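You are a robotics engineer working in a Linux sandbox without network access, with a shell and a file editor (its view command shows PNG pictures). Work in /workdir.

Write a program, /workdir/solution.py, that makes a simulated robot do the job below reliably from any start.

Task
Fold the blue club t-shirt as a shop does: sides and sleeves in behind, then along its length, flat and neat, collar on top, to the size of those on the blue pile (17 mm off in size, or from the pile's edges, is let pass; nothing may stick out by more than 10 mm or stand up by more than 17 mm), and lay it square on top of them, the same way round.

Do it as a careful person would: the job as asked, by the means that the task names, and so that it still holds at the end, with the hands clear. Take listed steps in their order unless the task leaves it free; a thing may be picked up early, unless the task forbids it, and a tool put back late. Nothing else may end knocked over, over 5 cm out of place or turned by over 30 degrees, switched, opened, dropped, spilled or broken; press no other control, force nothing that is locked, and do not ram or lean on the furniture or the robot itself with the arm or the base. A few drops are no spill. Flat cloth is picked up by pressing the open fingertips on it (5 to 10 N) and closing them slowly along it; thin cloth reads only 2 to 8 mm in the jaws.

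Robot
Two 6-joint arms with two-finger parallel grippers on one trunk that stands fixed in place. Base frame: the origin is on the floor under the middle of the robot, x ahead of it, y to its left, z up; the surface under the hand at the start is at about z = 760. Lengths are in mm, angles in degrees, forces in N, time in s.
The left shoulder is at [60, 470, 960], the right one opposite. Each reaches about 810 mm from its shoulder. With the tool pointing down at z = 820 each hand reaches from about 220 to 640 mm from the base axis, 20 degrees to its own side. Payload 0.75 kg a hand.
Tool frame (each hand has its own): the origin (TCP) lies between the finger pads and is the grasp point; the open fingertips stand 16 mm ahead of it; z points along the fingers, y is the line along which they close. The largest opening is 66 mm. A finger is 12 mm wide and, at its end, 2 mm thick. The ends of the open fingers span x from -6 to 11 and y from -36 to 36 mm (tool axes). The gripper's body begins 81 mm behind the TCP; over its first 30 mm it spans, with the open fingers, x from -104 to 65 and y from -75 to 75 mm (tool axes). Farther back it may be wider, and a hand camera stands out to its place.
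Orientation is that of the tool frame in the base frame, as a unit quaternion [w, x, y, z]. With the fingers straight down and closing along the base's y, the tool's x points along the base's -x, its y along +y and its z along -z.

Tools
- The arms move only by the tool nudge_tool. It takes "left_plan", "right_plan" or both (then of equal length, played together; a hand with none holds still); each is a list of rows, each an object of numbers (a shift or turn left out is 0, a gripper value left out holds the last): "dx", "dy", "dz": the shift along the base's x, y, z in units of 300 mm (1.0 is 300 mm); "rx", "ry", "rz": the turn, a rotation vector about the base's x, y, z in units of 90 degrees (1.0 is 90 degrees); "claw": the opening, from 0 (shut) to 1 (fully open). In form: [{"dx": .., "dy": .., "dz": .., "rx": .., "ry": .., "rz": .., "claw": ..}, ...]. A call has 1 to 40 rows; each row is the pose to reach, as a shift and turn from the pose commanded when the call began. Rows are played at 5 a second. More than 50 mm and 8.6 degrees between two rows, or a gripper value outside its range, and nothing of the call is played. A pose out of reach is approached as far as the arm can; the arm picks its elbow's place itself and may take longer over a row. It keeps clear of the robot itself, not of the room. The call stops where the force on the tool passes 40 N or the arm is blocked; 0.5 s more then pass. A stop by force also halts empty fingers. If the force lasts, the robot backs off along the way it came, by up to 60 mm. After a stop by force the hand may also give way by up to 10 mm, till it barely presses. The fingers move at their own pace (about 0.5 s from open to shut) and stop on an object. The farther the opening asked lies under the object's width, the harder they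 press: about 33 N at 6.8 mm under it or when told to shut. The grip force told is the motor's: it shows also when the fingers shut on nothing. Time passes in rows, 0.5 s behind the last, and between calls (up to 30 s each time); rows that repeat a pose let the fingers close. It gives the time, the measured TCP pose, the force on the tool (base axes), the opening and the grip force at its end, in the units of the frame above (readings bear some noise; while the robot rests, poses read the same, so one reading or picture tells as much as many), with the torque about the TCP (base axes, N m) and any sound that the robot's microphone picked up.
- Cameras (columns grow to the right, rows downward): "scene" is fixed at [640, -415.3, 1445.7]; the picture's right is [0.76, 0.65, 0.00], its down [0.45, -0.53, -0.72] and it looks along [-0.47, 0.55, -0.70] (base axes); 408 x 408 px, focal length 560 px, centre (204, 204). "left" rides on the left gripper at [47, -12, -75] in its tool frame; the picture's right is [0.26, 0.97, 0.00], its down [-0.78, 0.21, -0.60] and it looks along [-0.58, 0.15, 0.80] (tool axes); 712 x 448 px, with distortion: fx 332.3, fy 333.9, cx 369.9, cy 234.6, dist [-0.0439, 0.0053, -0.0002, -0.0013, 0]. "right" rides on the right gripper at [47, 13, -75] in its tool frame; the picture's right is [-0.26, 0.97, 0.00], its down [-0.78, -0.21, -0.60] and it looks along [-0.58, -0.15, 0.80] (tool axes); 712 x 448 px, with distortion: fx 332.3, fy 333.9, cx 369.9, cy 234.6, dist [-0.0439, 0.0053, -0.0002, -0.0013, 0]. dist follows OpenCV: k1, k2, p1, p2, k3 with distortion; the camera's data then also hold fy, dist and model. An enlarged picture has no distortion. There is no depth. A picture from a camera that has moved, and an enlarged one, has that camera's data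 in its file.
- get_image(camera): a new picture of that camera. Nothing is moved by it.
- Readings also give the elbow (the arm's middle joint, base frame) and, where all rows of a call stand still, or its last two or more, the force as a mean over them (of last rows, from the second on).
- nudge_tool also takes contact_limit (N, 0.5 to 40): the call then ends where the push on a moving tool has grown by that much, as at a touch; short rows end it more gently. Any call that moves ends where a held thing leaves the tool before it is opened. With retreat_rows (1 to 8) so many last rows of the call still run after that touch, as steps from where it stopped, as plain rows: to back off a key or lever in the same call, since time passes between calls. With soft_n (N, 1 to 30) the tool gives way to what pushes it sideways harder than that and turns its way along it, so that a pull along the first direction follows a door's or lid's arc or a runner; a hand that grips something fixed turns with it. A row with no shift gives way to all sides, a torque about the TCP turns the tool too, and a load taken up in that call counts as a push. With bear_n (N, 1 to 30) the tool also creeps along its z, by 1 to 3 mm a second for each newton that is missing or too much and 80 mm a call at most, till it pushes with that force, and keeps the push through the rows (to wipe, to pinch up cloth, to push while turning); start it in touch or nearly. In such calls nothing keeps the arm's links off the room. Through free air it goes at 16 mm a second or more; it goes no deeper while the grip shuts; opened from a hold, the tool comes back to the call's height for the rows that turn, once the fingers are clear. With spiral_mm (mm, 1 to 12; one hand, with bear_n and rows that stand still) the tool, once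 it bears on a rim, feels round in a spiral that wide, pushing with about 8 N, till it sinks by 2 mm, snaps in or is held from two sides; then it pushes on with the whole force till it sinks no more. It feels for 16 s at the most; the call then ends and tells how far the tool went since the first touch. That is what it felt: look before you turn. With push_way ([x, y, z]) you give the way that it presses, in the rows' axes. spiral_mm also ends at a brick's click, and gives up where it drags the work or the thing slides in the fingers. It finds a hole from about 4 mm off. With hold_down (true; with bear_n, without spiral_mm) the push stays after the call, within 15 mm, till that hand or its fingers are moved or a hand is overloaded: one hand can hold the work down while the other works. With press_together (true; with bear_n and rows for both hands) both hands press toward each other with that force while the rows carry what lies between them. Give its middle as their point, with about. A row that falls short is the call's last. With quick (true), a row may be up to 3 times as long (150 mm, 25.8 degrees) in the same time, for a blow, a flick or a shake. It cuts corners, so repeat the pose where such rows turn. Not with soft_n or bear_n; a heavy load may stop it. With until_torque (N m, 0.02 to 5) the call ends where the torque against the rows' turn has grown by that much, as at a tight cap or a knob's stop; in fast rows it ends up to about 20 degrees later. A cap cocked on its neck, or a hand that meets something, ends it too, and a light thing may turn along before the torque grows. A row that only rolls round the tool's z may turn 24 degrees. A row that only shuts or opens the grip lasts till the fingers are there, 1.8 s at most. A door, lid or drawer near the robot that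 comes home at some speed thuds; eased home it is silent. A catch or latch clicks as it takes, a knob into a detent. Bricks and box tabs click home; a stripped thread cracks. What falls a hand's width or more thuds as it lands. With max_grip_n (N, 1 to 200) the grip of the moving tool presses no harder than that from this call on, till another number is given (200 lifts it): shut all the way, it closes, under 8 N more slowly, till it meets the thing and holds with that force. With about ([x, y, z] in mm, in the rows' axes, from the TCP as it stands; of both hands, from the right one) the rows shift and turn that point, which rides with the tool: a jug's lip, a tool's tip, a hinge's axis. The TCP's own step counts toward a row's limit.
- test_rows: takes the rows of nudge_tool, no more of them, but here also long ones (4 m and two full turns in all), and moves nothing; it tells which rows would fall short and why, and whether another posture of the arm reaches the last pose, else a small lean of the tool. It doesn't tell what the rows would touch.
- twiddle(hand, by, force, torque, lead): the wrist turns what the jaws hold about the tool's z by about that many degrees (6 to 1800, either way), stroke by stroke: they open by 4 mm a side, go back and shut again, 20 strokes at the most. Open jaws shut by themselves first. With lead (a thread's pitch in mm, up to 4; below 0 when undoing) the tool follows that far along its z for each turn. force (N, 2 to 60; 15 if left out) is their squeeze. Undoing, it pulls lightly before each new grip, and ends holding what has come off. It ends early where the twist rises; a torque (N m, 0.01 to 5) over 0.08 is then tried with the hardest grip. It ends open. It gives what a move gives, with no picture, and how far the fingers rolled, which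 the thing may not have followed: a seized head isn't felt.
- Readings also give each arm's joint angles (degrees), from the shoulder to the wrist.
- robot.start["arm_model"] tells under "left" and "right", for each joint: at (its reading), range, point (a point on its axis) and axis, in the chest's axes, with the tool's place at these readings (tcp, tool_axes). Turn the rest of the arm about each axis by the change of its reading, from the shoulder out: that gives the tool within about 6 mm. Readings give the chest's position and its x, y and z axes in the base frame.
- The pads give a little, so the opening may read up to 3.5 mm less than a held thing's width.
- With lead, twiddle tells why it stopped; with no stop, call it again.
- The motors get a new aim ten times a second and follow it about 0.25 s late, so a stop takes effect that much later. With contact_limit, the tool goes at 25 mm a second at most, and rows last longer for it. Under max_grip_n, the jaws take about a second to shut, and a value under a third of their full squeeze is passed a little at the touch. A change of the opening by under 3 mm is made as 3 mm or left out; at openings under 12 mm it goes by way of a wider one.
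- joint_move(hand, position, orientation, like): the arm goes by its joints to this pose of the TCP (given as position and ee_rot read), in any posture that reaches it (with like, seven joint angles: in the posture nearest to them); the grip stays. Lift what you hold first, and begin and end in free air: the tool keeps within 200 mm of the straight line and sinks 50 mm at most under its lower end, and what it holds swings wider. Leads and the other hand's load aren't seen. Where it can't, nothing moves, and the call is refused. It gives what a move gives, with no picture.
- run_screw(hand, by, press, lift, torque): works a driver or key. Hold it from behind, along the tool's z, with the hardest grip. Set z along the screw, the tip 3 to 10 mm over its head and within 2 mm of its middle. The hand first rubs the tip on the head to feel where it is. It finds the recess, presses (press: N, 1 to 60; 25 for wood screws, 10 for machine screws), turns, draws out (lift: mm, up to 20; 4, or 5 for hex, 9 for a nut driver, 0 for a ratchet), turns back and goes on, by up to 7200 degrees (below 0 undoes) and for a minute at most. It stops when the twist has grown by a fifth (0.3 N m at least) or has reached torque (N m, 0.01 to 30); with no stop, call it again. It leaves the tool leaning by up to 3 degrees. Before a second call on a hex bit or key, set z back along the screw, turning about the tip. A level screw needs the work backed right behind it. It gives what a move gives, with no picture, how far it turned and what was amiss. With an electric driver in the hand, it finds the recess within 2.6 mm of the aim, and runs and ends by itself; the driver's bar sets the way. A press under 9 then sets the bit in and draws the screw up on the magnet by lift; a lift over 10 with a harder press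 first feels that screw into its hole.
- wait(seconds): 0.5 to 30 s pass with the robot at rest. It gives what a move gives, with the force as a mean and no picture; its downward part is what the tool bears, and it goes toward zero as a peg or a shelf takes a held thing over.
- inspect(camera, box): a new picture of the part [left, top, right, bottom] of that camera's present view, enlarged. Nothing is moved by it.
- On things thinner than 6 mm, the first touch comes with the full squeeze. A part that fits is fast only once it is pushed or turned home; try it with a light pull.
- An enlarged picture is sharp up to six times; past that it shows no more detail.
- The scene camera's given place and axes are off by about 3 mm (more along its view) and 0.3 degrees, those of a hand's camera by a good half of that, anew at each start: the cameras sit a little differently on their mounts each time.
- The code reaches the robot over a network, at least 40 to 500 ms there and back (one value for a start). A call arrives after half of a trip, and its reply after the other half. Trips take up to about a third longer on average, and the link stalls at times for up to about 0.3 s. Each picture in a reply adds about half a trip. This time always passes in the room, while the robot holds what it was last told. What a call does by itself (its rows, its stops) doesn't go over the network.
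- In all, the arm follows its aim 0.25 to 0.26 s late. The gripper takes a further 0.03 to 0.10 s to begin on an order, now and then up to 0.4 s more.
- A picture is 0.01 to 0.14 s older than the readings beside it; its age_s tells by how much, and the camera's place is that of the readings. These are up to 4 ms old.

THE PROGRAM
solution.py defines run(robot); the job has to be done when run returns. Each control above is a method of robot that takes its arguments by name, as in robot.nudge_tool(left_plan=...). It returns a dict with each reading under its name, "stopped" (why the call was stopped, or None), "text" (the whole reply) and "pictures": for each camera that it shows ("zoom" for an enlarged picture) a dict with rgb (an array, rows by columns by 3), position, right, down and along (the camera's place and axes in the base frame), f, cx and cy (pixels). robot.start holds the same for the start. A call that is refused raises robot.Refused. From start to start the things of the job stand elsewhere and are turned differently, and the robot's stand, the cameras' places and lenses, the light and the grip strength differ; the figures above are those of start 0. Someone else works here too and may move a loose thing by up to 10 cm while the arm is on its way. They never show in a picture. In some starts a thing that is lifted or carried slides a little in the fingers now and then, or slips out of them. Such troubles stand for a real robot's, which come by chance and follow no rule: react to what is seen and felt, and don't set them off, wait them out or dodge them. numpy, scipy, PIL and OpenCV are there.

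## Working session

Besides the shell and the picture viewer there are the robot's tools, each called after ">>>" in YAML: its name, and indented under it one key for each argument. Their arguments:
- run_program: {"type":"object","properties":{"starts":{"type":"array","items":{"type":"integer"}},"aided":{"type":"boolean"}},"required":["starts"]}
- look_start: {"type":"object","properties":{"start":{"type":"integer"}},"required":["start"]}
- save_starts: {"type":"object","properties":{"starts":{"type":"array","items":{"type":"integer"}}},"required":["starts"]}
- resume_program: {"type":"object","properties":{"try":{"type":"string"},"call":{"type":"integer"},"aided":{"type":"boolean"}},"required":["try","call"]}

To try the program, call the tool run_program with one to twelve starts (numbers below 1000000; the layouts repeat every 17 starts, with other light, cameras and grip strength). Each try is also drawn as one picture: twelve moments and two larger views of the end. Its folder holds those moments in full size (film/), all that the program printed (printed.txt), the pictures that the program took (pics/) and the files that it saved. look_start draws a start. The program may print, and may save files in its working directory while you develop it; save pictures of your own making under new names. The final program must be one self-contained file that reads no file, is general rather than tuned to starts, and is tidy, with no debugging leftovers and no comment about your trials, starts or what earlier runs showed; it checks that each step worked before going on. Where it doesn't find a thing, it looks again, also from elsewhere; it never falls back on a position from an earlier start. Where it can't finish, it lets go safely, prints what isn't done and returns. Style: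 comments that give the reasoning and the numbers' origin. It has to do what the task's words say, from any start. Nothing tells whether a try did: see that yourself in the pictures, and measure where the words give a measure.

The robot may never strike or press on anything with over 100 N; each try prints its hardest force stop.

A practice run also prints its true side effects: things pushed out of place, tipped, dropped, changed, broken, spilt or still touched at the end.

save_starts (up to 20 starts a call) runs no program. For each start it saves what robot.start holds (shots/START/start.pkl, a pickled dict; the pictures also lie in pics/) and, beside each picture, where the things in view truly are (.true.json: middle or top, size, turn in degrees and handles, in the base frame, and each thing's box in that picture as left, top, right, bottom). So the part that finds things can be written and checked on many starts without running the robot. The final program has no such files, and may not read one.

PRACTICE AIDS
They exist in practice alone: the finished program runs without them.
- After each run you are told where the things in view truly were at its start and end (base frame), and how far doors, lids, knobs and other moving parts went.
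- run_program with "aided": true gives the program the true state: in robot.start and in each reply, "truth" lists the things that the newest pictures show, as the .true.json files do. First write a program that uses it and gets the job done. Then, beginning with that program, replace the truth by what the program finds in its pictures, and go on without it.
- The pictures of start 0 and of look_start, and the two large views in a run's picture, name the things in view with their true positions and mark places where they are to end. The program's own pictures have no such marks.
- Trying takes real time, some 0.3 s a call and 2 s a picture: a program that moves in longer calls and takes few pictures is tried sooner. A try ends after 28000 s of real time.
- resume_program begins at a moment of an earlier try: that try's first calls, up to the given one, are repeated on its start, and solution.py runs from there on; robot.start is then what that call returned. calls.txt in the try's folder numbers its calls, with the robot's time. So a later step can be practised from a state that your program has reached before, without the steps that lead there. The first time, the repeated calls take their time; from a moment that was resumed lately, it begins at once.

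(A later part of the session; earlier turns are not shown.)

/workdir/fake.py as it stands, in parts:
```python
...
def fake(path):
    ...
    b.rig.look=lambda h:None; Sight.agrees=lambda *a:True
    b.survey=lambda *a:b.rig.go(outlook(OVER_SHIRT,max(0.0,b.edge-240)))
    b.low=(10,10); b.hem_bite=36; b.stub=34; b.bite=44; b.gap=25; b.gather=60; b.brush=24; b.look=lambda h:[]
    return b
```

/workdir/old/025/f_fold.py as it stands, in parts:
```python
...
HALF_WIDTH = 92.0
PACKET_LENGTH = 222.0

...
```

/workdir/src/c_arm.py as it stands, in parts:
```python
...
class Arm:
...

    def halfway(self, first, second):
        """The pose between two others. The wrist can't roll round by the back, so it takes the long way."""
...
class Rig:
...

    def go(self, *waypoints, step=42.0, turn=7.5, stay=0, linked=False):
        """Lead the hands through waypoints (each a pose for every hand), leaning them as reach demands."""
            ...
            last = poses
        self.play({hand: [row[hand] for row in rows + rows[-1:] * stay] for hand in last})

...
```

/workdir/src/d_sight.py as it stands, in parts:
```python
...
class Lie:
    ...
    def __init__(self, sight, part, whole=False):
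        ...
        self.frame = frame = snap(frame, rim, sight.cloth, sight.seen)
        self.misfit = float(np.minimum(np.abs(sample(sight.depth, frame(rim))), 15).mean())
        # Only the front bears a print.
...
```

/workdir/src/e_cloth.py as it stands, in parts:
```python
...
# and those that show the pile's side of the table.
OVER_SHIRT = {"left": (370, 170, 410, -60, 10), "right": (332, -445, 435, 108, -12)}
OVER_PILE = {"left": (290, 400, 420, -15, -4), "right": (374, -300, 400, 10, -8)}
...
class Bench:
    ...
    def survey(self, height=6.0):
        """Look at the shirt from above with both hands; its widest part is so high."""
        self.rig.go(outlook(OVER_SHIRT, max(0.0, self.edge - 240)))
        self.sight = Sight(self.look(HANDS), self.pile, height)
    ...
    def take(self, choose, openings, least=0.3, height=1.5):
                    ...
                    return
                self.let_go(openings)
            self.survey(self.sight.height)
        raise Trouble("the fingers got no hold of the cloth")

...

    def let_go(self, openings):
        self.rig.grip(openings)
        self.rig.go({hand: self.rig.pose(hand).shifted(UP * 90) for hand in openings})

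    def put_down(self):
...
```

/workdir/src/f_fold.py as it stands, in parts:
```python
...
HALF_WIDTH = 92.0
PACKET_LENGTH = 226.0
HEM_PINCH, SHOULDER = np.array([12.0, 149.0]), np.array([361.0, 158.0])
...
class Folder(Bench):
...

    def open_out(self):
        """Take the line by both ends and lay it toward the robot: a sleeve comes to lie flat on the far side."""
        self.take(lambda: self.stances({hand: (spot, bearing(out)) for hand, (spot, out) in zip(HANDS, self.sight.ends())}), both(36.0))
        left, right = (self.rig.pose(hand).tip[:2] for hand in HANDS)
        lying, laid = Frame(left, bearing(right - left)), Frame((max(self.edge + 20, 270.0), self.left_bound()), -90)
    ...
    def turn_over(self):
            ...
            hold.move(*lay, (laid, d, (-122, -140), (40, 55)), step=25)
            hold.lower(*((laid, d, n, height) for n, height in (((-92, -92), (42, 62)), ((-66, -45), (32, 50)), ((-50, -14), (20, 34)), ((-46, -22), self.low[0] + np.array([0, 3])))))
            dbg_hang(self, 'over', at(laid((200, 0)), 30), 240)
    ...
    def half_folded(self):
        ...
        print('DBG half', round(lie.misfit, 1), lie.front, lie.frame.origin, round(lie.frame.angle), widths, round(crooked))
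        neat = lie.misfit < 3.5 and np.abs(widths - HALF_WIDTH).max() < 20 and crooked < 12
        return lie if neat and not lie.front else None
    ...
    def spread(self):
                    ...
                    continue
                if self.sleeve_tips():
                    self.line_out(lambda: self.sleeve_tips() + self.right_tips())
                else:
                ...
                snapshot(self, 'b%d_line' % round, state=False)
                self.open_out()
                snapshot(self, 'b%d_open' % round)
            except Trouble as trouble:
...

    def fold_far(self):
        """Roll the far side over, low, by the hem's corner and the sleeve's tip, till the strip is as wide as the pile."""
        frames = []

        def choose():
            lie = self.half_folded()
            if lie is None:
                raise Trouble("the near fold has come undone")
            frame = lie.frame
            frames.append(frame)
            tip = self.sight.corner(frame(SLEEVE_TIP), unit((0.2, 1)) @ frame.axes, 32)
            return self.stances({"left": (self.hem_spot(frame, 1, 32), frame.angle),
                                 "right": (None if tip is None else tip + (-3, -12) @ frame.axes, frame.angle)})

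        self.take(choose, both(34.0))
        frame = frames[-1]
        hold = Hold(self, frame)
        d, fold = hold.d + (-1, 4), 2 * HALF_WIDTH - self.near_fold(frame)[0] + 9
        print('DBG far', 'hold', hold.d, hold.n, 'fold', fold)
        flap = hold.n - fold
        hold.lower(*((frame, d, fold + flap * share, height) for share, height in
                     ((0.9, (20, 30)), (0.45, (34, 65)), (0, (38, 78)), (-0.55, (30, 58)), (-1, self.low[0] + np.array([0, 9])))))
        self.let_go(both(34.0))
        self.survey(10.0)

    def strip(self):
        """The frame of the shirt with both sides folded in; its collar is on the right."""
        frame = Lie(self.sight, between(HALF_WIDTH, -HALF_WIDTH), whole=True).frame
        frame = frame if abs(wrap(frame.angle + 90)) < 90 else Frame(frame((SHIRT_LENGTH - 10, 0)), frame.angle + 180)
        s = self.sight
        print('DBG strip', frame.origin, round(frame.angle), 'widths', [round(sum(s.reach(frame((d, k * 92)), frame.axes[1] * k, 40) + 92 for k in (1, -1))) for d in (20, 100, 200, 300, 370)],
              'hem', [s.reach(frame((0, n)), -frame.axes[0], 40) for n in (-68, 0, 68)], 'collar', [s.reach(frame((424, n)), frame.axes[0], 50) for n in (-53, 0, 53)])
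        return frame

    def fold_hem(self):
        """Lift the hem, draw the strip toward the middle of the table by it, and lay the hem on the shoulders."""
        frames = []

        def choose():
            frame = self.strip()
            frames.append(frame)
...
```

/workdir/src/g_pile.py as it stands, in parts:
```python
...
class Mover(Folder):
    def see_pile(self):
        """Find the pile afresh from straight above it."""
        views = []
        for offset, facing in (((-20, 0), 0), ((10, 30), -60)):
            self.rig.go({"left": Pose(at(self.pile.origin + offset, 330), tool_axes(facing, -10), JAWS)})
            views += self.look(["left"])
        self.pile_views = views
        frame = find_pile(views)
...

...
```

View /workdir/v/m.png

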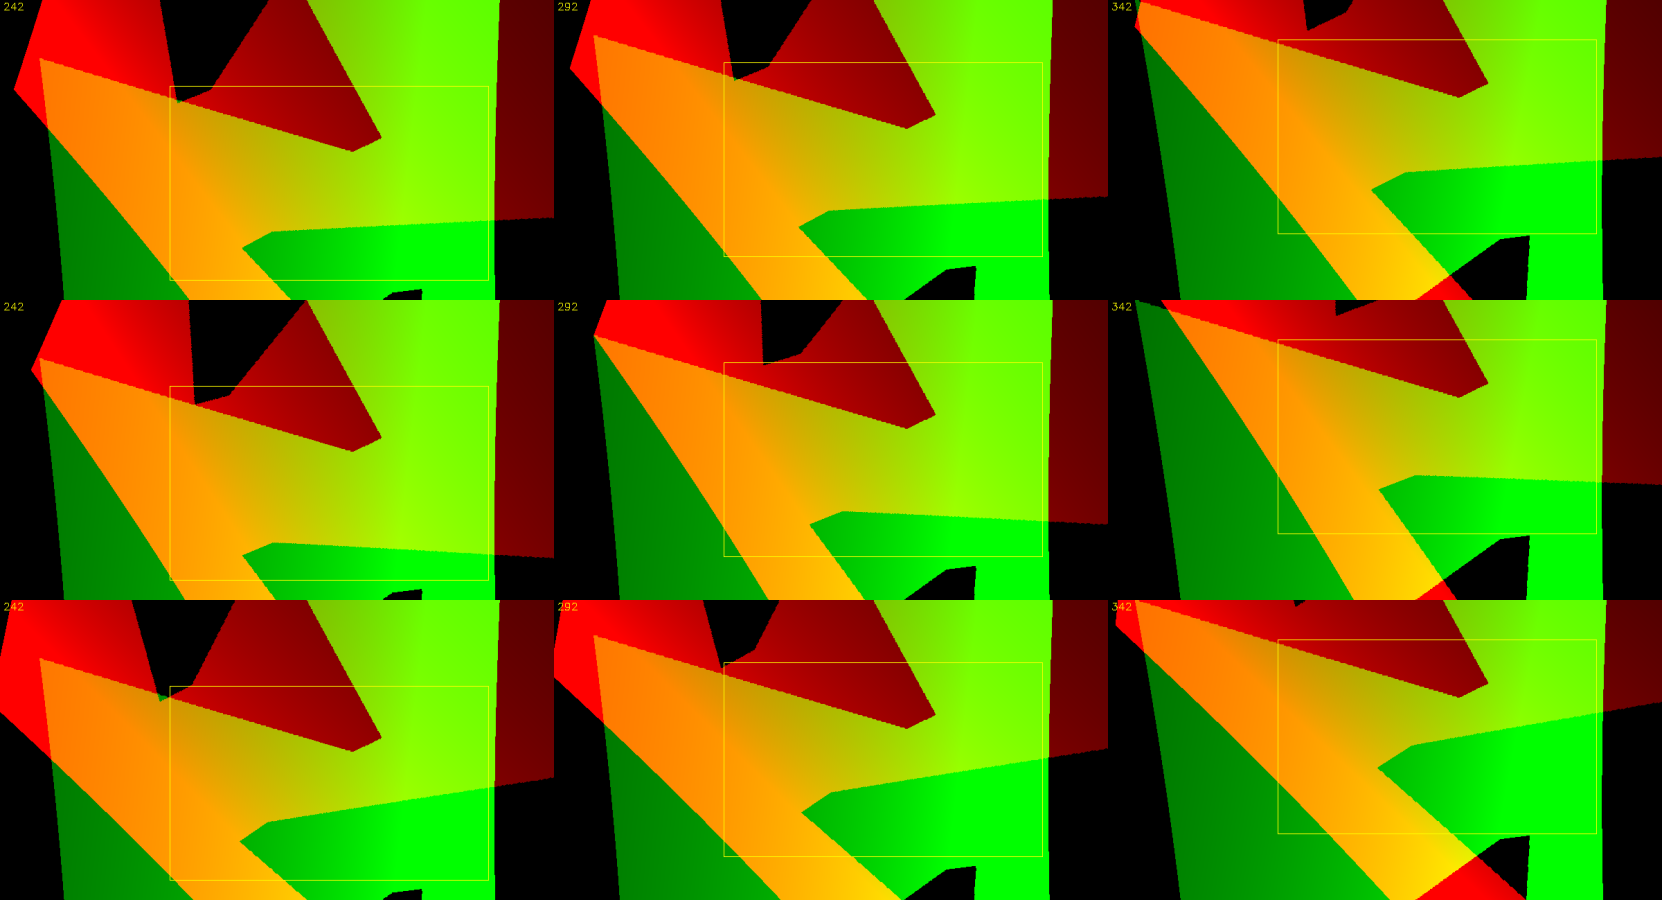

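```bash
cd /workdir && mkdir -p old/030 && cp src/*.py exp.py xlib.py old/030/ && python3 - <<'E'
import re
def sub(f,a,b,c=1):
    s=open(f).read(); assert a in s,(f,a); open(f,'w').write(s.replace(a,b) if c==0 else s.replace(a,b,c))
f='src/c_arm.py'
sub(f,"stay=0, linked=False):","stay=0, linked=False, fine=False):")
sub(f,"rows + rows[-1:] * stay] for hand in last})","rows + rows[-1:] * stay] for hand in last}, fine)")
sub(f,'''    def halfway(self''','''    def gaze(self, point, turn, lean, distance):
        """The pose from which the left camera sees `point` between the open fingers; it leans more if it must."""
        sight = np.array([44.5, -12, -91]) + distance * np.array([-0.332, 0.083, 0.94])   # from the fingertips
        for axes in tool_axes(bearing(point - self.shoulder) + turn, np.arange(lean, 70, 3.0)):
            if self.spare(point - axes @ sight, axes[None])[0] >= 0:
                break
        return Pose(point - axes @ sight, axes, JAWS)

    def halfway(self''')
f='src/d_sight.py'
sub(f,'''        self.misfit = float(np.minimum(np.abs(sample(sight.depth, frame(rim))), 15).mean())''','''        self.misfit = float(np.minimum(np.abs(sample(sight.depth, frame(rim))), 15).mean())''')
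f='src/e_cloth.py'
sub(f,'''{"left": (370, 170, 410, -60, 10), "right": (332, -445, 435, 108, -12)}''','''{"left": (325, 195, 420, -60, 0), "right": (350, -445, 435, 105, -12)}''')
sub(f,"max(0.0, self.edge - 240)))","0.9 * max(0.0, self.edge - 240)))")
sub(f,'''    def let_go(self, openings):
        self.rig.grip(openings)
        self.rig.go({hand: self.rig.pose(hand).shifted(UP * 90) for hand in openings})
''','''    def let_go(self, openings, onward=None):
        """Open the fingers and lift them. At the end of a fold the hands move `onward` as they open, so
        that the rear fingers don't push the fold back but stroke the pinched ends flat."""
        rig = self.rig
        if onward is None or self.sweep is None:
            rig.grip(openings)
        else:
            rig.grip(dict.fromkeys(openings, 13.0))
            rig.go(*({hand: rig.pose(hand).shifted(np.r_[onward * (opening / 2 - 6 + more), 0.2 * more + 1], opening)
                      for hand, opening in openings.items()} for more in (0, self.sweep)), step=9, fine=True)
        rig.go({hand: rig.pose(hand).shifted(UP * 90) for hand in openings})
''')
f='src/f_fold.py'
sub(f,'''    def open_out(self):
        """Take the line by both ends and lay it toward the robot: a sleeve comes to lie flat on the far side."""
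        self.take(lambda: self.stances({hand: (spot, bearing(out)) for hand, (spot, out) in zip(HANDS, self.sight.ends())}), both(36.0))
''','''    def line_ends(self):
        return self.stances({hand: (spot, bearing(out)) for hand, (spot, out) in zip(HANDS, self.sight.ends())})

    def diagonal(self):
        """A shirt that was laid by both sleeves has its hem flat and far: the poses that take the hem's
        left corner, or the side as near to it as the arm reaches, and the right sleeve. Else None."""
        lie = Lie(self.sight, cut(SHIRT, (200, 0), (1, 0)))
        print('DBG T', round(lie.misfit, 1), round(lie.frame.angle))
        if lie.misfit > 4.5 or abs(wrap(lie.frame.angle - 180)) > 30:
            return None
        tip, out = self.sight.tip(heading(-110))
        spots = (lie.frame((d, -HEM_PINCH[1] + 4)) for d in np.arange(HEM_PINCH[0], 150, 8))
        return next(filter(None, (self.stances({"left": (spot, -40), "right": (tip, bearing(out))}, 40) for spot in spots)), None)

    def open_out(self, choose):
        """Take the shirt by two far tips and lay it toward the robot: a sleeve comes to lie flat on the far side."""
        self.take(choose, both(36.0))
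''')
sub(f,'''(((-92, -92), (42, 62)), ((-66, -45), (32, 50)), ((-50, -14), (20, 34)), ((-46, -22), self.low[0] + np.array([0, 3])))))''','''(((-92, -88), (42, 62)), ((-68, -35), (32, 50)), ((-54, 0), (20, 34)), ((-50, -4), (10, 13)))))''')
sub(f,'''        self.let_go(openings)
        self.survey()
        return fold''','''        self.let_go(openings)
        self.survey()
        return fold''')
sub(f,"neat = lie.misfit < 3.5 and np.abs(widths - HALF_WIDTH).max() < 20 and crooked < 12","neat = lie.misfit < 4.3 and np.abs(widths - (82, 88)).max() < 20 and crooked < 12")
sub(f,'''                if self.sleeve_tips():
''','''                if self.diagonal():
                    self.open_out(self.diagonal)
                    snapshot(self, 'b%d_diag' % round)
                    continue
                if self.sleeve_tips():
''')
sub(f,"                self.open_out()\n","                self.open_out(self.line_ends)\n")
s=open(f).read(); s=s[:s.index("    def fold_far")]+'''    def fold_far(self):
        """Roll the far side over, low, by the hem's corner and the sleeve's tip, till the strip is as wide as the pile."""
        frames = []

        def choose():
            lie = self.half_folded()
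            if lie is None:
                raise Trouble("the near fold has come undone")
            frame = lie.frame
            frames.append(frame)
            tip = self.sight.corner(frame(SLEEVE_TIP), unit((0.2, 1)) @ frame.axes, 32)
            return self.stances({"left": (self.hem_spot(frame, 1, 32), frame.angle),
                                 "right": (None if tip is None else tip + (-5, -self.cuff) @ frame.axes, frame.angle)})

        self.take(choose, both(32.0))
        frame = frames[-1]
        hold = Hold(self, frame)
        d, fold = hold.d + (-1, 4), np.array([162, 180]) - self.near_fold(frame)[0] + (14, 19)
        print('DBG far', 'hold', hold.d, hold.n, 'fold', fold)
        flap = hold.n - fold
        hold.lower(*((frame, d, fold + flap * share, height) for share, height in
                     ((0.9, (20, 30)), (0.45, (36, 65)), (0, (42, 78)), (-0.55, (32, 58)), (-1, (10, 19)))))
        self.let_go(both(32.0), -frame.axes[1])
        self.survey(8.0)

    def sides(self, frame, ds):
        """The n of the folded shirt's two sides at each d: the right one, then the left one."""
        return np.array([[side * (self.sight.reach(frame((d, side * 85)), frame.axes[1] * side, 50) + 85) for side in (-1, 1)] for d in ds])

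    def end(self, frame, d, way, ns):
        """The d of the folded shirt's end near `d` at each n; `way` is 1 toward the collar, else -1."""
        return np.array([d + way * self.sight.reach(frame((d, n)), frame.axes[0] * way, 55) for n in ns])

    def centred(self, frame, ds):
        """The frame moved onto the line midway between the sides."""
        slope, offset = np.polyfit(ds, self.sides(frame, ds).mean(1), 1)
        return Frame(frame((0, offset)), frame.angle + np.degrees(slope))

    def strip(self):
        """The frame of the shirt with both sides folded in, from the middle of its hem; its collar is on the right."""
        frame = Lie(self.sight, between(86, -86), whole=True).frame
        frame = frame if abs(wrap(frame.angle + 90)) < 90 else Frame(frame((SHIRT_LENGTH - 10, 0)), frame.angle + 180)
        ds = np.arange(20, 381, 20)
        frame = self.centred(frame, ds)
        sides, ns = self.sides(frame, ds), np.arange(-60, 61, 10)
        print('DBG strip', frame.origin, round(frame.angle), 'widths', np.ptp(sides, axis=1)[::3], 'hem', self.end(frame, 0, -1, ns)[::3],
              'collar', self.end(frame, 410, 1, np.arange(-75, 76, 15)))
        if np.abs(sides).max() > 103 or np.abs(sides[ds > 200]).min() < 70:
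            raise Trouble("the sides are not folded in straight")
        return frame

    def fold_hem(self):
        """Lift the hem, draw the strip toward the middle of the table by it, and lay the hem on the shoulders."""
        frames = []

        def choose():
            frame = self.strip()
            frames.append(frame)
            ns = self.sides(frame, (15, 25, 35)).mean(0) + (19, -19)
            return self.stances({hand: (frame((d + 12, n)), frame.angle + 90) for hand, d, n in zip(HANDS, self.end(frame, 0, -1, ns), ns)})

        self.take(choose, both(self.hem_bite), 1.2)
        lying, ns = frames[-1], np.arange(-75.0, 76, 5)
        shoulders = np.c_[self.end(lying, 410, 1, ns), ns]
        top = shoulders[:, 0].mean()
        hold = Hold(self, lying)
        # The pinch that lies farther in has less cloth below it; both must pull alike, or the strip swerves.
        n, ahead = hold.n + (-2, 2), hold.d - hold.d.mean()
        laid = Frame(lying((lying((top, 0))[1] + 188, 0)), lying.angle)
        print('DBG hem', 'hold', hold.d, hold.n, 'laid', laid.origin, laid.angle, 'top', top)
        hold.move((lying, hold.d, n, 45), (lying, ahead - 25, n, 120), (laid, 92 + 0.7 * ahead, n, 190 - 0.7 * ahead), step=22, stay=1)
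        hold.move(*((laid, d, n, height - 0.7 * ahead) for d, height in ((125, 178), (200, 150), (280, 110))), step=22)
        views = self.look(HANDS)
        dump_views('hemmid', views, laid=(laid.origin, laid.angle), edge=self.edge, shoulders=shoulders)
        laid = self.slid(laid, shoulders, views)
        land = top - self.gap - 28 - ahead / 2
        hold.lower((laid, land - 25, n, 60), (laid, land, n, 22), step=22)
        self.let_go(both(self.hem_bite), laid.axes[0])
        self.survey(8.0)

    def slid(self, frame, outline, views):
        """The frame moved to where these views show the outline, which is that of an end toward the collar."""
        blue, seen = blue_in(views, 5.0)
        depth, known = depth_in(shrink(grow(blue, 2), 2)), shrink(seen, 3)
        shifts = np.mgrid[-45:46:1.5, -30:31:3].reshape(2, -1).T
        points = frame(outline + shifts[:, None])
        off = np.where(sample(known, points) > 0.5, np.minimum(np.abs(sample(depth, points)), 8), 4).mean(1)
        best = np.argmin(off + 0.02 * np.abs(shifts[:, 1]))
        print('DBG slid', shifts[best], off[best])
        return Frame(frame(shifts[best]), frame.angle)

    def packet(self):
        """The frame of the folded shirt, from the middle of its fold toward the collar, and its length."""
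        box = mirrored([(0, 90), (PACKET_LENGTH - 10, 90)])
        frame = Lie(self.sight, box, whole=True).frame
        frame = Frame(frame(box.mean(0)), -90 + wrap(2 * (frame.angle + 90)) / 2)
        ds, ns = np.arange(-80, 71, 10), np.arange(-60, 61, 10)
        frame = self.centred(frame, ds)
        fold, collar, sides = self.end(frame, -110, -1, ns), self.end(frame, 110, 1, ns), self.sides(frame, ds)
        print('DBG packet', frame.origin, round(frame.angle), 'width', np.ptp(sides, axis=1)[::3], 'fold', fold[::3], 'collar', collar)
        length = collar.max() - fold.mean()
        if not 205 < length < 245 or np.abs(sides).max() > 105:
            raise Trouble("the folded shirt is not of the pile's size")
        return Frame(frame((fold.mean(), 0)), frame.angle), length
'''
open(f,'w').write(s)
sub(f,"PACKET_LENGTH = 226.0","PACKET_LENGTH = 222.0")
f='src/g_pile.py'
sub(f,'''        views = []
        for offset, facing in (((-20, 0), 0), ((10, 30), -60)):
            self.rig.go({"left": Pose(at(self.pile.origin + offset, 330), tool_axes(facing, -10), JAWS)})
            views += self.look(["left"])
        self.pile_views = views
''','''        views = []
        for turn in (40, -40):
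            self.rig.go({"left": self.rig.arms["left"].gaze(at(self.pile.origin, PILE_TOP), turn, -15, 420)})
            views += self.look(["left"])
        self.pile_views = views
''')
sub(f,'''        rig.go(behind(0, 35, 110), behind(0, 35, 16))
        rig.settle({"left": behind(0, 35, 10)["left"].tip}, 3, 1)
        rig.go(*(behind(share, 0, 10) for share in np.linspace(0, 1 + 6 / length, 2 + int(length / 20))), step=11)
        rig.go(behind(1, 25, 14), behind(1, 35, 110))
''','''        rig.go(behind(0, 35, 120), behind(0, 35, 18))
        rig.settle({"left": behind(0, 30, 3)["left"].tip}, 2, 1)
        shares = np.linspace(0, 1, 2 + int(length / 20))
        for part in np.array_split(shares, 1 + int(length / 90)):
            rig.go(*(behind(share, 0, 3) for share in part), step=12, fine=True)
        rig.go(behind(1, 25, 8), behind(1, 35, 120))
''')
s=open(f).read(); a=s.index("    def bring_within_reach"); z=s.index("    def bring_home")
s=s[:a]+'''    def bring_within_reach(self, left_end):
        shoulder = self.rig.arms["right"].shoulder[:2]
        box = mirrored([(-111, 92), (111, 92)])

        def barred(poses):
            corners = points_of(poses, box)
            return np.maximum(self.edge + 10 - corners[..., 0].min(1), left_end + 30 - corners[..., 1].min(1))

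        def miss(poses, reach=715.0):
            return np.maximum(np.linalg.norm(points_of(poses, [(70, -66)])[:, 0] - shoulder, axis=1) - reach, 0)

        for _ in range(5):
            if miss(pose_of(self.pile)[None], 745.0)[0] <= 0:
                return
            self.push(*self.next_push(miss, barred))
            self.see_pile()
        raise Trouble("the pile could not be brought within reach")

    def stack(self):
        packets = []

        def choose():
            frame, length = self.packet()
            packets.append((frame, length))
            ns = np.clip(self.sides(frame, length - np.array([70, 60, 50])).mean(0) + (21, -21), -68, 68)
            ds = [self.end(frame, length - 12, 1, n + np.array([-6, 0, 6])).mean() - self.inset for n in ns]
            return self.stances({hand: (frame((d, n)), frame.angle + 90) for hand, d, n in zip(HANDS, ds, ns)},
                                wrap(self.pile.angle + 180 - frame.angle) + 35, 90)

        self.take(choose, both(self.bite), 1.5, -1.0)
        (lying, length), pile = packets[-1], self.pile
        hold = Hold(self, lying)
        n, free = hold.n + (-2, 2), hold.d - self.bite / 2 + 4
        print('DBG flip hold', hold.d, hold.n, 'length', length, 'free', free)
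        # From the fold's place on the pile toward the robot: the packet is laid at negative d, on its other face.
        laid = Frame(pile((-length / 2, 0)), pile.angle + 180)
        middle = Frame((lying.origin + laid.origin) / 2, lying.angle + wrap(laid.angle - lying.angle) / 2)
        hold.move((lying, hold.d - 5, n, 45), (lying, 0.7 * free, n, 0.8 * free), (lying, 0.35 * free, n, free + 20),
                  (lying, 30, n, free + PILE_TOP + 25), step=20, stay=1)
        hold.move((middle, 20, n, free + PILE_TOP + 25), (laid, 0, n, free + PILE_TOP + 15), step=22, stay=3)
        dbg_hang(self, 'hang')
        hold.lower(*((laid, -free * ahead, n, PILE_TOP + free * up + 15) for ahead, up in
                     ((0.05, 0.9), (0.4, 0.78), (0.72, 0.5), (0.92, 0.22), (1.0, 0.03))))
        dump_views('laid', self.look(HANDS), edge=self.edge)
        self.let_go(both(self.bite), pile.axes[0])

'''+s[z:]
open(f,'w').write(s)
f='xlib.py'
s=open(f).read(); a=s.index("def pile_shot"); s=s[:a]+'''def pile_shot(b,name,side=True):
    b.rig.go({'right':outlook(OVER_PILE)['right']})
    V=[]; arm=b.rig.arms['left']; c=at(b.pile.origin,PILE_TOP+25)
    for turn,lean,dist in ((30,-15,380),(30,0,380)):
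        b.rig.go({'left':arm.gaze(c,turn,lean,dist)}); V+=b.look(['left'])
    if side:
        b.rig.go({'left':Pose(at(b.pile((0,250)),75),tool_axes(b.pile.angle-95,42),JAWS)}); V+=b.look(['left'])
        b.rig.go({'left':b.rig.pose('left').shifted(UP*100)})
    dump_views(name,V,edge=b.edge,pile=(b.pile.origin,b.pile.angle))
    t=shirt_truth(); p,a,_,_=pile_truth()[0]; F=Frame(p,a)
    print(name,'pile',pile_truth(),'seen',pose_of(b.pile)); print(name,'corners',F.local(np.array(t['corners'])).round().tolist(),'neck',F.local(np.array(t['neck'])),'top',t['top_z'])
    im,_=top_view(V[:1],62); im=np.ascontiguousarray(im[...,::-1])
    M=np.float32([to_cells(F((150,150))),to_cells(F((150,-150))),to_cells(F((-150,150)))])
    im=cv2.warpAffine(im,cv2.getAffineTransform(M,np.float32([(0,0),(450,0),(0,450)])),(450,450),flags=cv2.INTER_CUBIC)
    cv2.rectangle(im,(int(1.5*(150-94.5)),int(1.5*(150-114.5))),(int(1.5*(150+94.5)),int(1.5*(150+114.5))),(0,255,255),1)
    cv2.putText(im,f"{start_no()} {name} top={t['top_z']-802:.0f}",(4,442),0,0.6,(0,255,255),2); cv2.imwrite(name+'.png',im)
    if side: cv2.imwrite(name+'_side.png',V[2].rgb[::-1,::-1,::-1])
'''
open(f,'w').write(s)
E
cat > exp.py <<'E'
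RESUME={}
STARTS=[0,1,2,3,5,7,8,9,12,13,15,16]
def run(robot):
    k=start_no(); resumed=robot.start.get('clock',0)>5 or 'clock' not in robot.start
    b=new_bench(robot,RESUME[k] if resumed else None,Mover); i=STARTS.index(k)
    b.hem_bite=34; b.patience=290; b.gather=60; b.cuff=8; b.gap=20; b.bite=46; b.inset=20
    b.sweep=(None,25)[i%2]
    print('variant',b.sweep)
    try:
        b.spread()
        b.fold_far(); snapshot(b,'strip')
        b.fold_hem(); snapshot(b,'packet')
        b.packet()
        b.see_pile(); home=pose_of(b.pile); b.bring_within_reach(b.sight.points[:,1].max()); b.survey(8.0); snapshot(b,'ready')
        b.stack(); pile_shot(b,'stacked')
        if _LOG['clock']<400: b.bring_home(home); pile_shot(b,'home',False)
    except Trouble as e:
        print('TROUBLE',e); b.put_down(); b.survey(); snapshot(b,'trouble')
E
sed -i 's/b.low=(10,10); b.hem_bite=36; b.stub=34; b.bite=44; b.gap=25; b.gather=60; b.brush=24;/b.hem_bite=34; b.inset=20; b.bite=46; b.gap=20; b.gather=60; b.cuff=8; b.sweep=25;/; s/max(0.0,b.edge-240)/0.9*max(0.0,b.edge-240)/' fake.py
cat > t12.py <<'E'
exec(open('fake.py').read())
for k,n in ((1,0),(15,0),(9,0),(7,1),(16,1)):
    b=fake(f'runs/030_start{k}/b{n}_open.pkl'); t=time.time(); P=b.diagonal(); print(k,P and {h:(p.tip,p.facing()) for h,p in P.items()},corners(_LOG['truth']).tolist(),time.time()-t)
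    if P and k!=9: b.open_out(b.diagonal)
for k in (12,13):
    b=fake(f'runs/030_start{k}/b1_turn.pkl'); b.fold_far()
    b=fake(f'runs/030_start{k}/strip.pkl'); b.sight=Sight(b.sight.views,b.pile,8); V,T,e=load(f'runs/030_start{k}/hemmid.views'); b.look=lambda h:V; b.fold_hem(); print(corners(T)[-1],corners(_LOG['truth'])[-1])
    b=fake(f'runs/030_start{k}/ready.pkl'); b.sight=Sight(b.sight.views,b.pile,8); b.stack()
E
python3 t12.py 2>&1 | cut -c1-230
```

```text
DBG T 2.4 179
1 {'left': (array([579.3, -12.4, 760. ]), -40.00000000000002), 'right': (array([ 272.1, -367.9,  760. ]), 59.62961927902265)} [[590.0, -4.0], [583.0, -310.0], [267.0, -389.0], [274.0, 80.0], [381.0, -156.0]] 1.390681266784668
DBG T 2.4 179
   #47 t=2.9000000000000004 real=0 n=11  l:[573.6, -7.7, 849.4] w=66.0 F=0 r:[273.3, -365.7, 851.0] w=66.0 F=0 spare {'left': 1.5, 'right': 8.0} gap 287 l f-40 l36 r f59 l0
   #48 t=4.0 real=0 n=2  l:[573.6, -7.7, 801.9] w=36.0 F=0 r:[273.3, -365.7, 803.5] w=36.0 F=0 spare {'left': 1.8, 'right': 12.5} gap 287 l f-40 l36 r f59 l0
   #49 t=5.1 real=0 n=2  l:[573.6, -7.6, 796.0] w=36.0 F=0 r:[273.6, -365.6, 797.6] w=36.0 F=0 spare {'left': 1.8, 'right': 12.5} gap 285 l f-39 l35 r f59 l1
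   #50 t=6.199999999999999 real=0 n=2  l:[573.6, -7.6, 776.2] w=36.0 F=0 r:[274.3, -365.2, 777.9] w=36.0 F=0 spare {'left': 1.2, 'right': 12.6} gap 277 l f-40 l34 r f59 l5
   #51 t=7.1 real=0 n=1  l:[573.6, -7.6, 776.2] w=3 F=0 r:[274.3, -365.2, 777.9] w=3 F=0 spare {'left': 1.2, 'right': 12.7} gap 277 l f-40 l34 r f59 l5
DBG pinch {'left': (array([-0.2,  0.3,  1.6]), 3, -40, 36), 'right': (array([-0.3, -0.1,  2.1]), 3, 60, 0)}
   #52 t=11.2 real=0 n=17  l:[625.4, 68.7, 1139.8] w=3 F=0 r:[626.6, -408.5, 1143.8] w=3 F=0 spare {'left': 0.4, 'right': 0.7} gap 284 l f-15 l59 r f101 l29
   #53 t=15.7 real=0 n=19  l:[272.5, 60.1, 796.0] w=3 F=0 r:[269.6, -407.7, 796.0] w=3 F=0 spare {'left': 0.3, 'right': 0.7} gap 283 l f0 l0 r f100 l0
   #54 t=16.599999999999998 real=0 n=1  l:[272.5, 60.1, 796.0] w=30.0 F=0 r:[269.6, -407.7, 796.0] w=30.0 F=0 spare {'left': 26.1, 'right': 9.3} gap 283 l f0 l0 r f100 l0
   #55 t=17.9 real=0 n=3  l:[272.5, 60.1, 886.0] w=30.0 F=0 r:[269.6, -407.7, 886.0] w=30.0 F=0 spare {'left': 23.1, 'right': 17.5} gap 283 l f0 l0 r f100 l0
   #56 t=20.4 real=0 n=9  l:[325.9, 193.3, 1196.1] w=66.0 F=0 r:[348.5, -439.4, 1210.1] w=66.0 F=0 spare {'left': 1.1, 'right': 2.9} gap 297 l f-59 l2 r f105 l11
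DBG T 1.7 176
15 {'left': (array([578.9, -51.1, 760. ]), -30.000000000000025), 'right': (array([ 363.2, -389.7,  760. ]), 39.312008746737376)} [[674.0, -52.0], [653.0, -360.0], [396.0, -404.0], [362.0, 67.0], [472.0, -170.0]] 1.349931001663208
DBG T 1.7 176
   #47 t=2.7 real=0 n=10  l:[569.3, -45.5, 846.8] w=66.0 F=0 r:[365.2, -388.1, 851.0] w=66.0 F=0 spare {'left': 3.1, 'right': 8.4} gap 217 l f-30 l52 r f39 l0
   #48 t=3.8000000000000003 real=0 n=2  l:[569.3, -45.5, 799.3] w=36.0 F=0 r:[365.2, -388.1, 803.5] w=36.0 F=0 spare {'left': 3.1, 'right': 18.7} gap 217 l f-30 l52 r f39 l0
   #49 t=4.9 real=0 n=2  l:[569.2, -45.5, 793.4] w=36.0 F=0 r:[365.3, -388.0, 797.6] w=36.0 F=0 spare {'left': 3.1, 'right': 18.7} gap 215 l f-30 l51 r f39 l0
   #50 t=6.0 real=0 n=2  l:[569.2, -45.5, 773.7] w=36.0 F=0 r:[366.0, -387.9, 777.6] w=36.0 F=0 spare {'left': 0.5, 'right': 18.7} gap 211 l f-30 l50 r f39 l3
   #51 t=6.9 real=0 n=1  l:[569.2, -45.5, 773.7] w=3 F=0 r:[366.0, -387.9, 777.6] w=3 F=0 spare {'left': 0.5, 'right': 18.8} gap 211 l f-30 l50 r f39 l3
DBG pinch {'left': (array([-0.2,  0.2,  1.7]), 3, -30, 52), 'right': (array([-0.2, -0.1,  1.8]), 3, 39, 0)}
   #52 t=11.2 real=0 n=18  l:[699.4, 78.6, 1135.1] w=3 F=0 r:[700.2, -332.4, 1141.4] w=3 F=0 spare {'left': 0.1, 'right': 0.2} gap 219 l f-24 l79 r f60 l49
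   #53 t=15.5 real=0 n=18  l:[364.5, 60.1, 796.0] w=3 F=0 r:[362.8, -339.3, 796.0] w=3 F=0 spare {'left': 0.1, 'right': 0.2} gap 212 l f2 l0 r f71 l0
   #54 t=16.4 real=0 n=1  l:[364.5, 60.1, 796.0] w=30.0 F=0 r:[362.8, -339.3, 796.0] w=30.0 F=0 spare {'left': 16.4, 'right': 18.5} gap 212 l f2 l0 r f71 l0
   #55 t=17.7 real=0 n=3  l:[364.5, 60.1, 886.0] w=30.0 F=0 r:[362.8, -339.3, 886.0] w=30.0 F=0 spare {'left': 13.6, 'right': 24.2} gap 212 l f2 l0 r f71 l0
   #56 t=20.2 real=0 n=9  l:[415.4, 194.9, 1196.1] w=66.0 F=0 r:[439.8, -439.4, 1210.1] w=66.0 F=0 spare {'left': 0.0, 'right': 0.8} gap 235 l f-59 l11 r f105 l12
DBG T 2.3 176
9 {'left': (array([593.1, -33.8, 760. ]), -34.999999999999986), 'right': (array([ 302.8, -403.5,  760. ]), 64.64211342735928)} [[627.0, -19.0], [610.0, -337.0], [305.0, -409.0], [319.0, 75.0], [408.0, -171.0]] 1.2738916873931885
DBG T 8.5 356
7 None [[270.0, -454.0], [474.0, -242.0], [258.0, 57.0], [302.0, -107.0], [418.0, -27.0]] 1.063817024230957
DBG T 7.8 1
16 None [[299.0, 81.0], [470.0, -146.0], [278.0, -419.0], [614.0, -75.0], [511.0, -316.0]] 1.322899580001831
DBG half 2.9 False [383.8  -4.1] 273 [75.8 92.9] 4
   #64 t=3.1000000000000005 real=0 n=12  l:[525.6, -1.2, 850.3] w=66.0 F=0 r:[640.4, -304.1, 851.1] w=66.0 F=0 spare {'left': 0.1, 'right': 0.4} gap 180 l f-81 l27 r f88 l16
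   #65 t=4.200000000000001 real=0 n=2  l:[525.6, -1.2, 802.8] w=32.0 F=0 r:[640.6, -304.0, 803.6] w=32.0 F=0 spare {'left': 0.6, 'right': 0.7} gap 180 l f-81 l27 r f88 l16
   #66 t=5.300000000000001 real=0 n=2  l:[525.6, -1.2, 796.9] w=32.0 F=0 r:[640.6, -304.1, 797.6] w=32.0 F=0 spare {'left': 0.7, 'right': 0.5} gap 179 l f-81 l27 r f88 l15
   #67 t=6.4 real=0 n=2  l:[525.6, -1.2, 777.0] w=32.0 F=0 r:[640.7, -304.0, 777.7] w=32.0 F=0 spare {'left': 0.2, 'right': 0.0} gap 178 l f-81 l27 r f88 l15
   #68 t=7.300000000000001 real=0 n=1  l:[525.6, -1.2, 777.0] w=3 F=0 r:[640.7, -304.0, 777.7] w=3 F=0 spare {'left': 0.2, 'right': 0.0} gap 178 l f-81 l27 r f88 l15
DBG pinch {'left': (array([-0.2,  0.2,  1.6]), 3, -82, 28), 'right': (array([-0.3, -0. ,  1.6]), 3, 88, 16)}
DBG far hold [ 10.4 312.3] [141.9 238.8] fold [100.2 106.1]
   #69 t=12.0 real=0 n=20  l:[442.7, -10.4, 786.2] w=3 F=0 r:[375.7, -319.0, 795.0] w=3 F=0 spare {'left': 0.5, 'right': 0.2} gap 104 l f-81 l8 r f88 l0
DBG lowered {'left': (array([-0. , -0.1,  0. ]), 3, -82, 8), 'right': (array([-0.1, -0. ,  0. ]), 3, 88, 0)}
   #70 t=12.9 real=0 n=1  l:[442.7, -10.4, 786.2] w=13.0 F=0 r:[375.7, -319.0, 795.0] w=13.0 F=0 spare {'left': 0.6, 'right': 20.4} gap 108 l f-81 l8 r f88 l0
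   #71 t=14.6 real=0 n=5  l:[407.8, -12.4, 792.2] w=32.0 F=0 r:[340.8, -321.0, 801.0] w=32.0 F=0 spare {'left': 1.2, 'right': 18.3} gap 108 l f-81 l8 r f88 l0
   #72 t=15.9 real=0 n=3  l:[407.8, -12.4, 882.2] w=32.0 F=0 r:[340.8, -321.0, 891.0] w=32.0 F=0 spare {'left': 2.2, 'right': 24.2} gap 108 l f-81 l7 r f88 l0
   #73 t=18.4 real=0 n=9  l:[373.8, 193.8, 1196.1] w=66.0 F=0 r:[397.1, -439.4, 1210.1] w=66.0 F=0 spare {'left': 0.3, 'right': 1.6} gap 140 l f-59 l4 r f105 l11
DBG strip [406.4   1.1] 270 widths [176.5 178.  176.5 175.  173.5 175.  173.5] hem [-5.   2.  -5.5 -5.5 -5.5] collar [396.5 402.5 407.  418.5 417.  414.  412.5 414.  417.  424.  417. ]
   #79 t=4.5 real=0 n=19  l:[333.1, -5.6, 848.3] w=66.0 F=0 r:[480.2, -4.6, 851.0] w=66.0 F=0 spare {'left': 0.5, 'right': 0.7} gap 9 l f179 l25 r f4 l16
   #80 t=5.6 real=0 n=2  l:[333.6, -5.6, 801.1] w=34.0 F=0 r:[480.4, -4.4, 803.6] w=34.0 F=0 spare {'left': 16.1, 'right': 0.9} gap 14 l f179 l24 r f4 l15
   #81 t=6.699999999999999 real=0 n=2  l:[333.6, -5.7, 795.2] w=34.0 F=0 r:[480.3, -4.3, 797.6] w=34.0 F=0 spare {'left': 15.9, 'right': 0.8} gap 14 l f179 l23 r f4 l15
   #82 t=7.799999999999999 real=0 n=2  l:[333.6, -5.8, 775.3] w=34.0 F=0 r:[480.4, -4.3, 777.8] w=34.0 F=0 spare {'left': 15.0, 'right': 0.3} gap 14 l f179 l23 r f4 l15
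   #83 t=8.7 real=0 n=1  l:[333.6, -5.8, 775.3] w=3 F=0 r:[480.4, -4.3, 777.8] w=3 F=0 spare {'left': 15.0, 'right': 0.3} gap 14 l f179 l23 r f4 l15
DBG pinch {'left': (array([-0.1,  0.2,  1.6]), 3, 180, 24), 'right': (array([-0.2, -0.2,  1.7]), 3, 5, 16)}
DBG hem hold [6.8 5.2] [-64.1  75.8] laid [407.3 225.4] 269.7767996440109 top 413.4032258064516
   #84 t=12.2 real=0 n=14  l:[330.6, 133.1, 962.1] w=3 F=0 r:[479.9, 123.5, 962.3] w=3 F=0 spare {'left': 11.6, 'right': 0.0} gap 14 l f179 l29 r f16 l48
   #85 t=15.1 real=0 n=11  l:[336.5, -53.4, 885.2] w=3 F=0 r:[485.7, -55.5, 886.6] w=3 F=0 spare {'left': 1.2, 'right': 0.1} gap 14 l f179 l5 r f4 l4
DBG slid [-24. -30.] 1.9513471
   #86 t=17.4 real=0 n=8  l:[299.2, -114.3, 794.2] w=3 F=0 r:[456.2, -116.4, 798.0] w=3 F=0 spare {'left': 0.6, 'right': 2.1} gap 15 l f174 l31 r f4 l0
DBG lowered {'left': (array([-0., -0., -0.]), 3, 175, 32), 'right': (array([-0., -0.,  0.]), 3, 5, 0)}
   #87 t=18.299999999999997 real=0 n=1  l:[299.2, -114.3, 794.2] w=13.0 F=0 r:[456.2, -116.4, 798.0] w=13.0 F=0 spare {'left': 0.8, 'right': 12.3} gap 66 l f174 l31 r f4 l0
   #88 t=19.999999999999996 real=0 n=5  l:[298.3, -148.2, 799.1] w=34.0 F=0 r:[456.1, -152.4, 804.0] w=34.0 F=0 spare {'left': 0.4, 'right': 13.0} gap 66 l f174 l38 r f4 l0
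   #89 t=21.299999999999997 real=0 n=3  l:[298.2, -147.9, 888.8] w=34.0 F=0 r:[456.1, -152.4, 894.0] w=34.0 F=0 spare {'left': 0.4, 'right': 13.8} gap 71 l f174 l39 r f4 l0
   #90 t=25.4 real=0 n=17  l:[373.8, 193.8, 1196.2] w=66.0 F=0 r:[397.1, -439.4, 1210.1] w=66.0 F=0 spare {'left': 0.3, 'right': 1.6} gap 59 l f-59 l5 r f104 l12
[ 402. -167.] [ 419. -416.]
DBG packet [398.  -71.1] -89 width [190.5 194.5 193.5 190.5 189.  188. ] fold [-109.  -107.  -108.5  -93.5  -98.5] collar [103.5 102.5  99.5  98.  101.5 103.  103.5 105.  109.  110.  109.5 112.  114. ]
   #123 t=3.7 real=0 n=15  l:[322.6, -152.7, 847.6] w=66.0 F=0 r:[470.9, -171.4, 851.0] w=66.0 F=0 spare {'left': 2.7, 'right': 3.6} gap 52 l f-23 l48 r f1 l0
   #124 t=4.800000000000001 real=0 n=2  l:[322.6, -152.7, 797.6] w=46.0 F=0 r:[470.9, -171.4, 801.0] w=46.0 F=0 spare {'left': 3.2, 'right': 16.4} gap 52 l f-23 l48 r f1 l0
   #125 t=5.9 real=0 n=2  l:[322.6, -152.7, 791.6] w=46.0 F=0 r:[470.9, -171.4, 795.0] w=46.0 F=0 spare {'left': 3.0, 'right': 16.7} gap 53 l f-23 l47 r f1 l0
   #126 t=7.0 real=0 n=2  l:[322.6, -152.6, 771.8] w=46.0 F=0 r:[471.2, -171.2, 775.1] w=46.0 F=0 spare {'left': 0.5, 'right': 15.7} gap 54 l f-23 l47 r f1 l1
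   #127 t=7.9 real=0 n=1  l:[322.6, -152.6, 771.8] w=3 F=0 r:[471.2, -171.2, 775.1] w=3 F=0 spare {'left': 0.5, 'right': 15.7} gap 55 l f-23 l47 r f1 l1
DBG pinch {'left': (array([-0.1,  0.3, -0.9]), 3, -24, 48), 'right': (array([-0.1, -0.1, -0.8]), 3, 1, 0)}
DBG flip hold [185.3 203.6] [-68.1  67.9] length 215.5 free [166.3 184.6]
   #128 t=12.4 real=0 n=19  l:[317.5, -2.0, 1006.9] w=3 F=0 r:[464.4, -3.0, 1026.9] w=3 F=0 spare {'left': 3.8, 'right': 0.5} gap 14 l f-19 l40 r f3 l23
   #129 t=16.3 real=0 n=16  l:[314.4, 235.3, 999.5] w=3 F=0 r:[333.1, 88.4, 1015.6] w=3 F=0 spare {'left': 19.2, 'right': 0.0} gap 14 l f-106 l10 r f-76 l23
   #130 t=20.6 real=0 n=18  l:[479.5, 255.7, 838.0] w=3 F=0 r:[511.5, 110.9, 832.4] w=3 F=0 spare {'left': 23.3, 'right': 0.1} gap 14 l f-106 l0 r f-92 l45
DBG lowered {'left': (array([ 0.1, -0. ,  0. ]), 3, -107, 0), 'right': (array([ 0. , -0.1,  0. ]), 3, -82, 0)}
   #131 t=21.5 real=0 n=1  l:[479.5, 255.7, 838.0] w=13.0 F=0 r:[511.5, 110.9, 832.4] w=13.0 F=0 spare {'left': 23.3, 'right': 0.4} gap 17 l f-106 l0 r f-92 l45
   #132 t=23.2 real=0 n=5  l:[521.0, 261.6, 844.0] w=46.0 F=0 r:[548.2, 111.0, 836.1] w=46.0 F=0 spare {'left': 16.2, 'right': 0.1} gap 21 l f-106 l0 r f-97 l55
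   #133 t=24.5 real=0 n=3  l:[521.0, 261.6, 934.0] w=46.0 F=0 r:[548.0, 110.8, 925.6] w=46.0 F=0 spare {'left': 11.8, 'right': 0.1} gap 40 l f-106 l0 r f-99 l57
DBG half 3.4 False [426.4   2.8] 274 [82.4 88. ] 5
   #64 t=2.9000000000000004 real=0 n=11  l:[564.2, 15.3, 848.9] w=66.0 F=0 r:[667.9, -299.3, 849.9] w=66.0 F=0 spare {'left': 1.4, 'right': 0.0} gap 243 l f-81 l39 r f78 l31
   #65 t=4.0 real=0 n=2  l:[564.2, 15.3, 801.4] w=32.0 F=0 r:[667.9, -299.3, 802.4] w=32.0 F=0 spare {'left': 1.7, 'right': 0.4} gap 243 l f-81 l39 r f78 l31
   #66 t=5.1 real=0 n=2  l:[564.1, 15.3, 795.4] w=32.0 F=0 r:[667.9, -299.3, 796.4] w=32.0 F=0 spare {'left': 1.6, 'right': 0.5} gap 242 l f-81 l39 r f78 l31
   #67 t=6.199999999999999 real=0 n=2  l:[564.1, 15.4, 775.6] w=32.0 F=0 r:[667.8, -299.3, 776.6] w=32.0 F=0 spare {'left': 0.4, 'right': -0.3} gap 241 l f-81 l39 r f78 l31
   #68 t=7.1 real=0 n=1  l:[564.1, 15.4, 775.6] w=3 F=0 r:[667.8, -299.3, 776.6] w=3 F=0 spare {'left': 0.4, 'right': -0.3} gap 241 l f-81 l39 r f78 l31
DBG pinch {'left': (array([-0.3,  0.2,  1.6]), 3, -81, 40), 'right': (array([-0.4, -0.1,  1.7]), 3, 79, 32)}
DBG far hold [  4.1 310.4] [138.7 223.6] fold [ 93.6 111. ]
   #69 t=11.6 real=0 n=19  l:[474.9, 3.6, 786.2] w=3 F=0 r:[444.9, -308.6, 795.0] w=3 F=0 spare {'left': 0.2, 'right': 0.5} gap 107 l f-81 l11 r f78 l0
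DBG lowered {'left': (array([-0.,  0.,  0.]), 3, -81, 12), 'right': (array([ 0., -0.,  0.]), 3, 79, 0)}
   #70 t=12.5 real=0 n=1  l:[474.9, 3.6, 786.2] w=13.0 F=0 r:[444.9, -308.6, 795.0] w=13.0 F=0 spare {'left': 0.7, 'right': 27.9} gap 115 l f-81 l12 r f78 l0
   #71 t=14.2 real=0 n=5  l:[440.0, 1.4, 792.2] w=32.0 F=0 r:[409.9, -310.7, 801.0] w=32.0 F=0 spare {'left': 1.4, 'right': 25.0} gap 115 l f-81 l12 r f78 l0
   #72 t=15.5 real=0 n=3  l:[440.0, 1.4, 882.2] w=32.0 F=0 r:[409.9, -310.7, 891.0] w=32.0 F=0 spare {'left': 2.8, 'right': 30.0} gap 115 l f-81 l11 r f78 l0
   #73 t=18.0 real=0 n=9  l:[415.4, 194.9, 1196.1] w=66.0 F=0 r:[439.8, -439.4, 1210.1] w=66.0 F=0 spare {'left': 0.0, 'right': 0.8} gap 145 l f-59 l11 r f105 l12
DBG strip [437.4   8.3] 273 widths [160.  167.5 170.5 172.5 172.5 169.  167.5] hem [-10.5   0.5   0.5 -16.   -8.5] collar [400.5 411.  418.  420.5 416.5 416.  416.5 417.5 421.  429.5 414. ]
   #79 t=4.3 real=0 n=18  l:[366.2, 3.2, 846.5] w=66.0 F=0 r:[498.9, 5.8, 850.9] w=66.0 F=0 spare {'left': 0.6, 'right': 1.9} gap 14 l f-177 l35 r f47 l19
   #80 t=5.4 real=0 n=2  l:[366.2, 3.2, 799.0] w=34.0 F=0 r:[498.9, 5.8, 803.4] w=34.0 F=0 spare {'left': 16.8, 'right': 2.4} gap 16 l f-177 l36 r f47 l20
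   #81 t=6.5 real=0 n=2  l:[366.1, 3.1, 793.0] w=34.0 F=0 r:[499.0, 5.7, 797.4] w=34.0 F=0 spare {'left': 16.7, 'right': 2.6} gap 16 l f-177 l35 r f47 l19
   #82 t=7.6 real=0 n=2  l:[366.2, 3.0, 773.2] w=34.0 F=0 r:[498.9, 5.8, 777.6] w=34.0 F=0 spare {'left': 10.1, 'right': 2.1} gap 16 l f-177 l35 r f47 l18
   #83 t=8.5 real=0 n=1  l:[366.2, 3.0, 773.2] w=3 F=0 r:[498.9, 5.8, 777.6] w=3 F=0 spare {'left': 10.1, 'right': 2.1} gap 17 l f-177 l35 r f47 l18
DBG pinch {'left': (array([-0.1,  0.2,  1.6]), 3, -177, 36), 'right': (array([-0.3, -0.2,  1.6]), 3, 48, 20)}
DBG hem hold [1.3 3.7] [-60.1  63.2] laid [426.1 228.6] 272.93638613036336 top 417.43548387096774
   #84 t=11.8 real=0 n=13  l:[354.4, 133.8, 958.2] w=3 F=0 r:[489.7, 129.9, 960.8] w=3 F=0 spare {'left': 15.5, 'right': 0.0} gap 14 l f-177 l53 r f50 l53
   #85 t=14.700000000000001 real=0 n=11  l:[370.0, -52.5, 884.5] w=3 F=0 r:[505.2, -47.8, 885.3] w=3 F=0 spare {'left': 6.5, 'right': 0.4} gap 14 l f-179 l23 r f47 l10
DBG slid [0. 3.] 2.6092315
   #86 t=16.8 real=0 n=7  l:[380.1, -137.6, 795.6] w=3 F=0 r:[514.8, -134.4, 798.0] w=3 F=0 spare {'left': 0.2, 'right': 0.9} gap 14 l f-179 l27 r f47 l0
DBG lowered {'left': (array([-0., -0., -0.]), 3, -177, 0), 'right': (array([-0.,  0.,  0.]), 3, 48, 0)}
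   #87 t=17.7 real=0 n=1  l:[380.1, -137.6, 795.6] w=13.0 F=0 r:[514.8, -134.4, 798.0] w=13.0 F=0 spare {'left': 0.2, 'right': 5.5} gap 14 l f-179 l27 r f47 l0
   #88 t=19.4 real=0 n=5  l:[380.8, -171.4, 799.8] w=34.0 F=0 r:[516.7, -170.4, 804.0] w=34.0 F=0 spare {'left': 0.2, 'right': 6.1} gap 15 l f177 l38 r f47 l0
   #89 t=20.7 real=0 n=3  l:[380.6, -171.1, 889.4] w=34.0 F=0 r:[516.7, -170.4, 894.0] w=34.0 F=0 spare {'left': 0.6, 'right': 6.3} gap 23 l f176 l40 r f47 l0
   #90 t=24.6 real=0 n=16  l:[415.4, 194.9, 1196.1] w=66.0 F=0 r:[439.8, -439.5, 1210.1] w=66.0 F=0 spare {'left': 0.0, 'right': 0.8} gap 27 l f-59 l11 r f105 l12
[ 461. -183.] [ 466. -401.]
DBG packet [440.6 -57.2] -88 width [179.5 179.5 183.  184.  185.5 172. ] fold [-105.5 -108.  -105.5 -107.5 -106. ] collar [126.  133.5 138.5 139.  133.  127.5 126.5 125.5 126.  126.  128.  131.5 137.5]
Traceback (most recent call last):
  File "/workdir/t12.py", line 8, in <module>
    b=fake(f'runs/030_start{k}/ready.pkl'); b.sight=Sight(b.sight.views,b.pile,8); b.stack()
                                                                                   ~~~~~~~^^
  File "<string>", line 1456, in stack
  File "<string>", line 987, in take
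  File "<string>", line 1449, in choose
  File "<string>", line 1351, in packet
Trouble: the folded shirt is not of the pile's size
```

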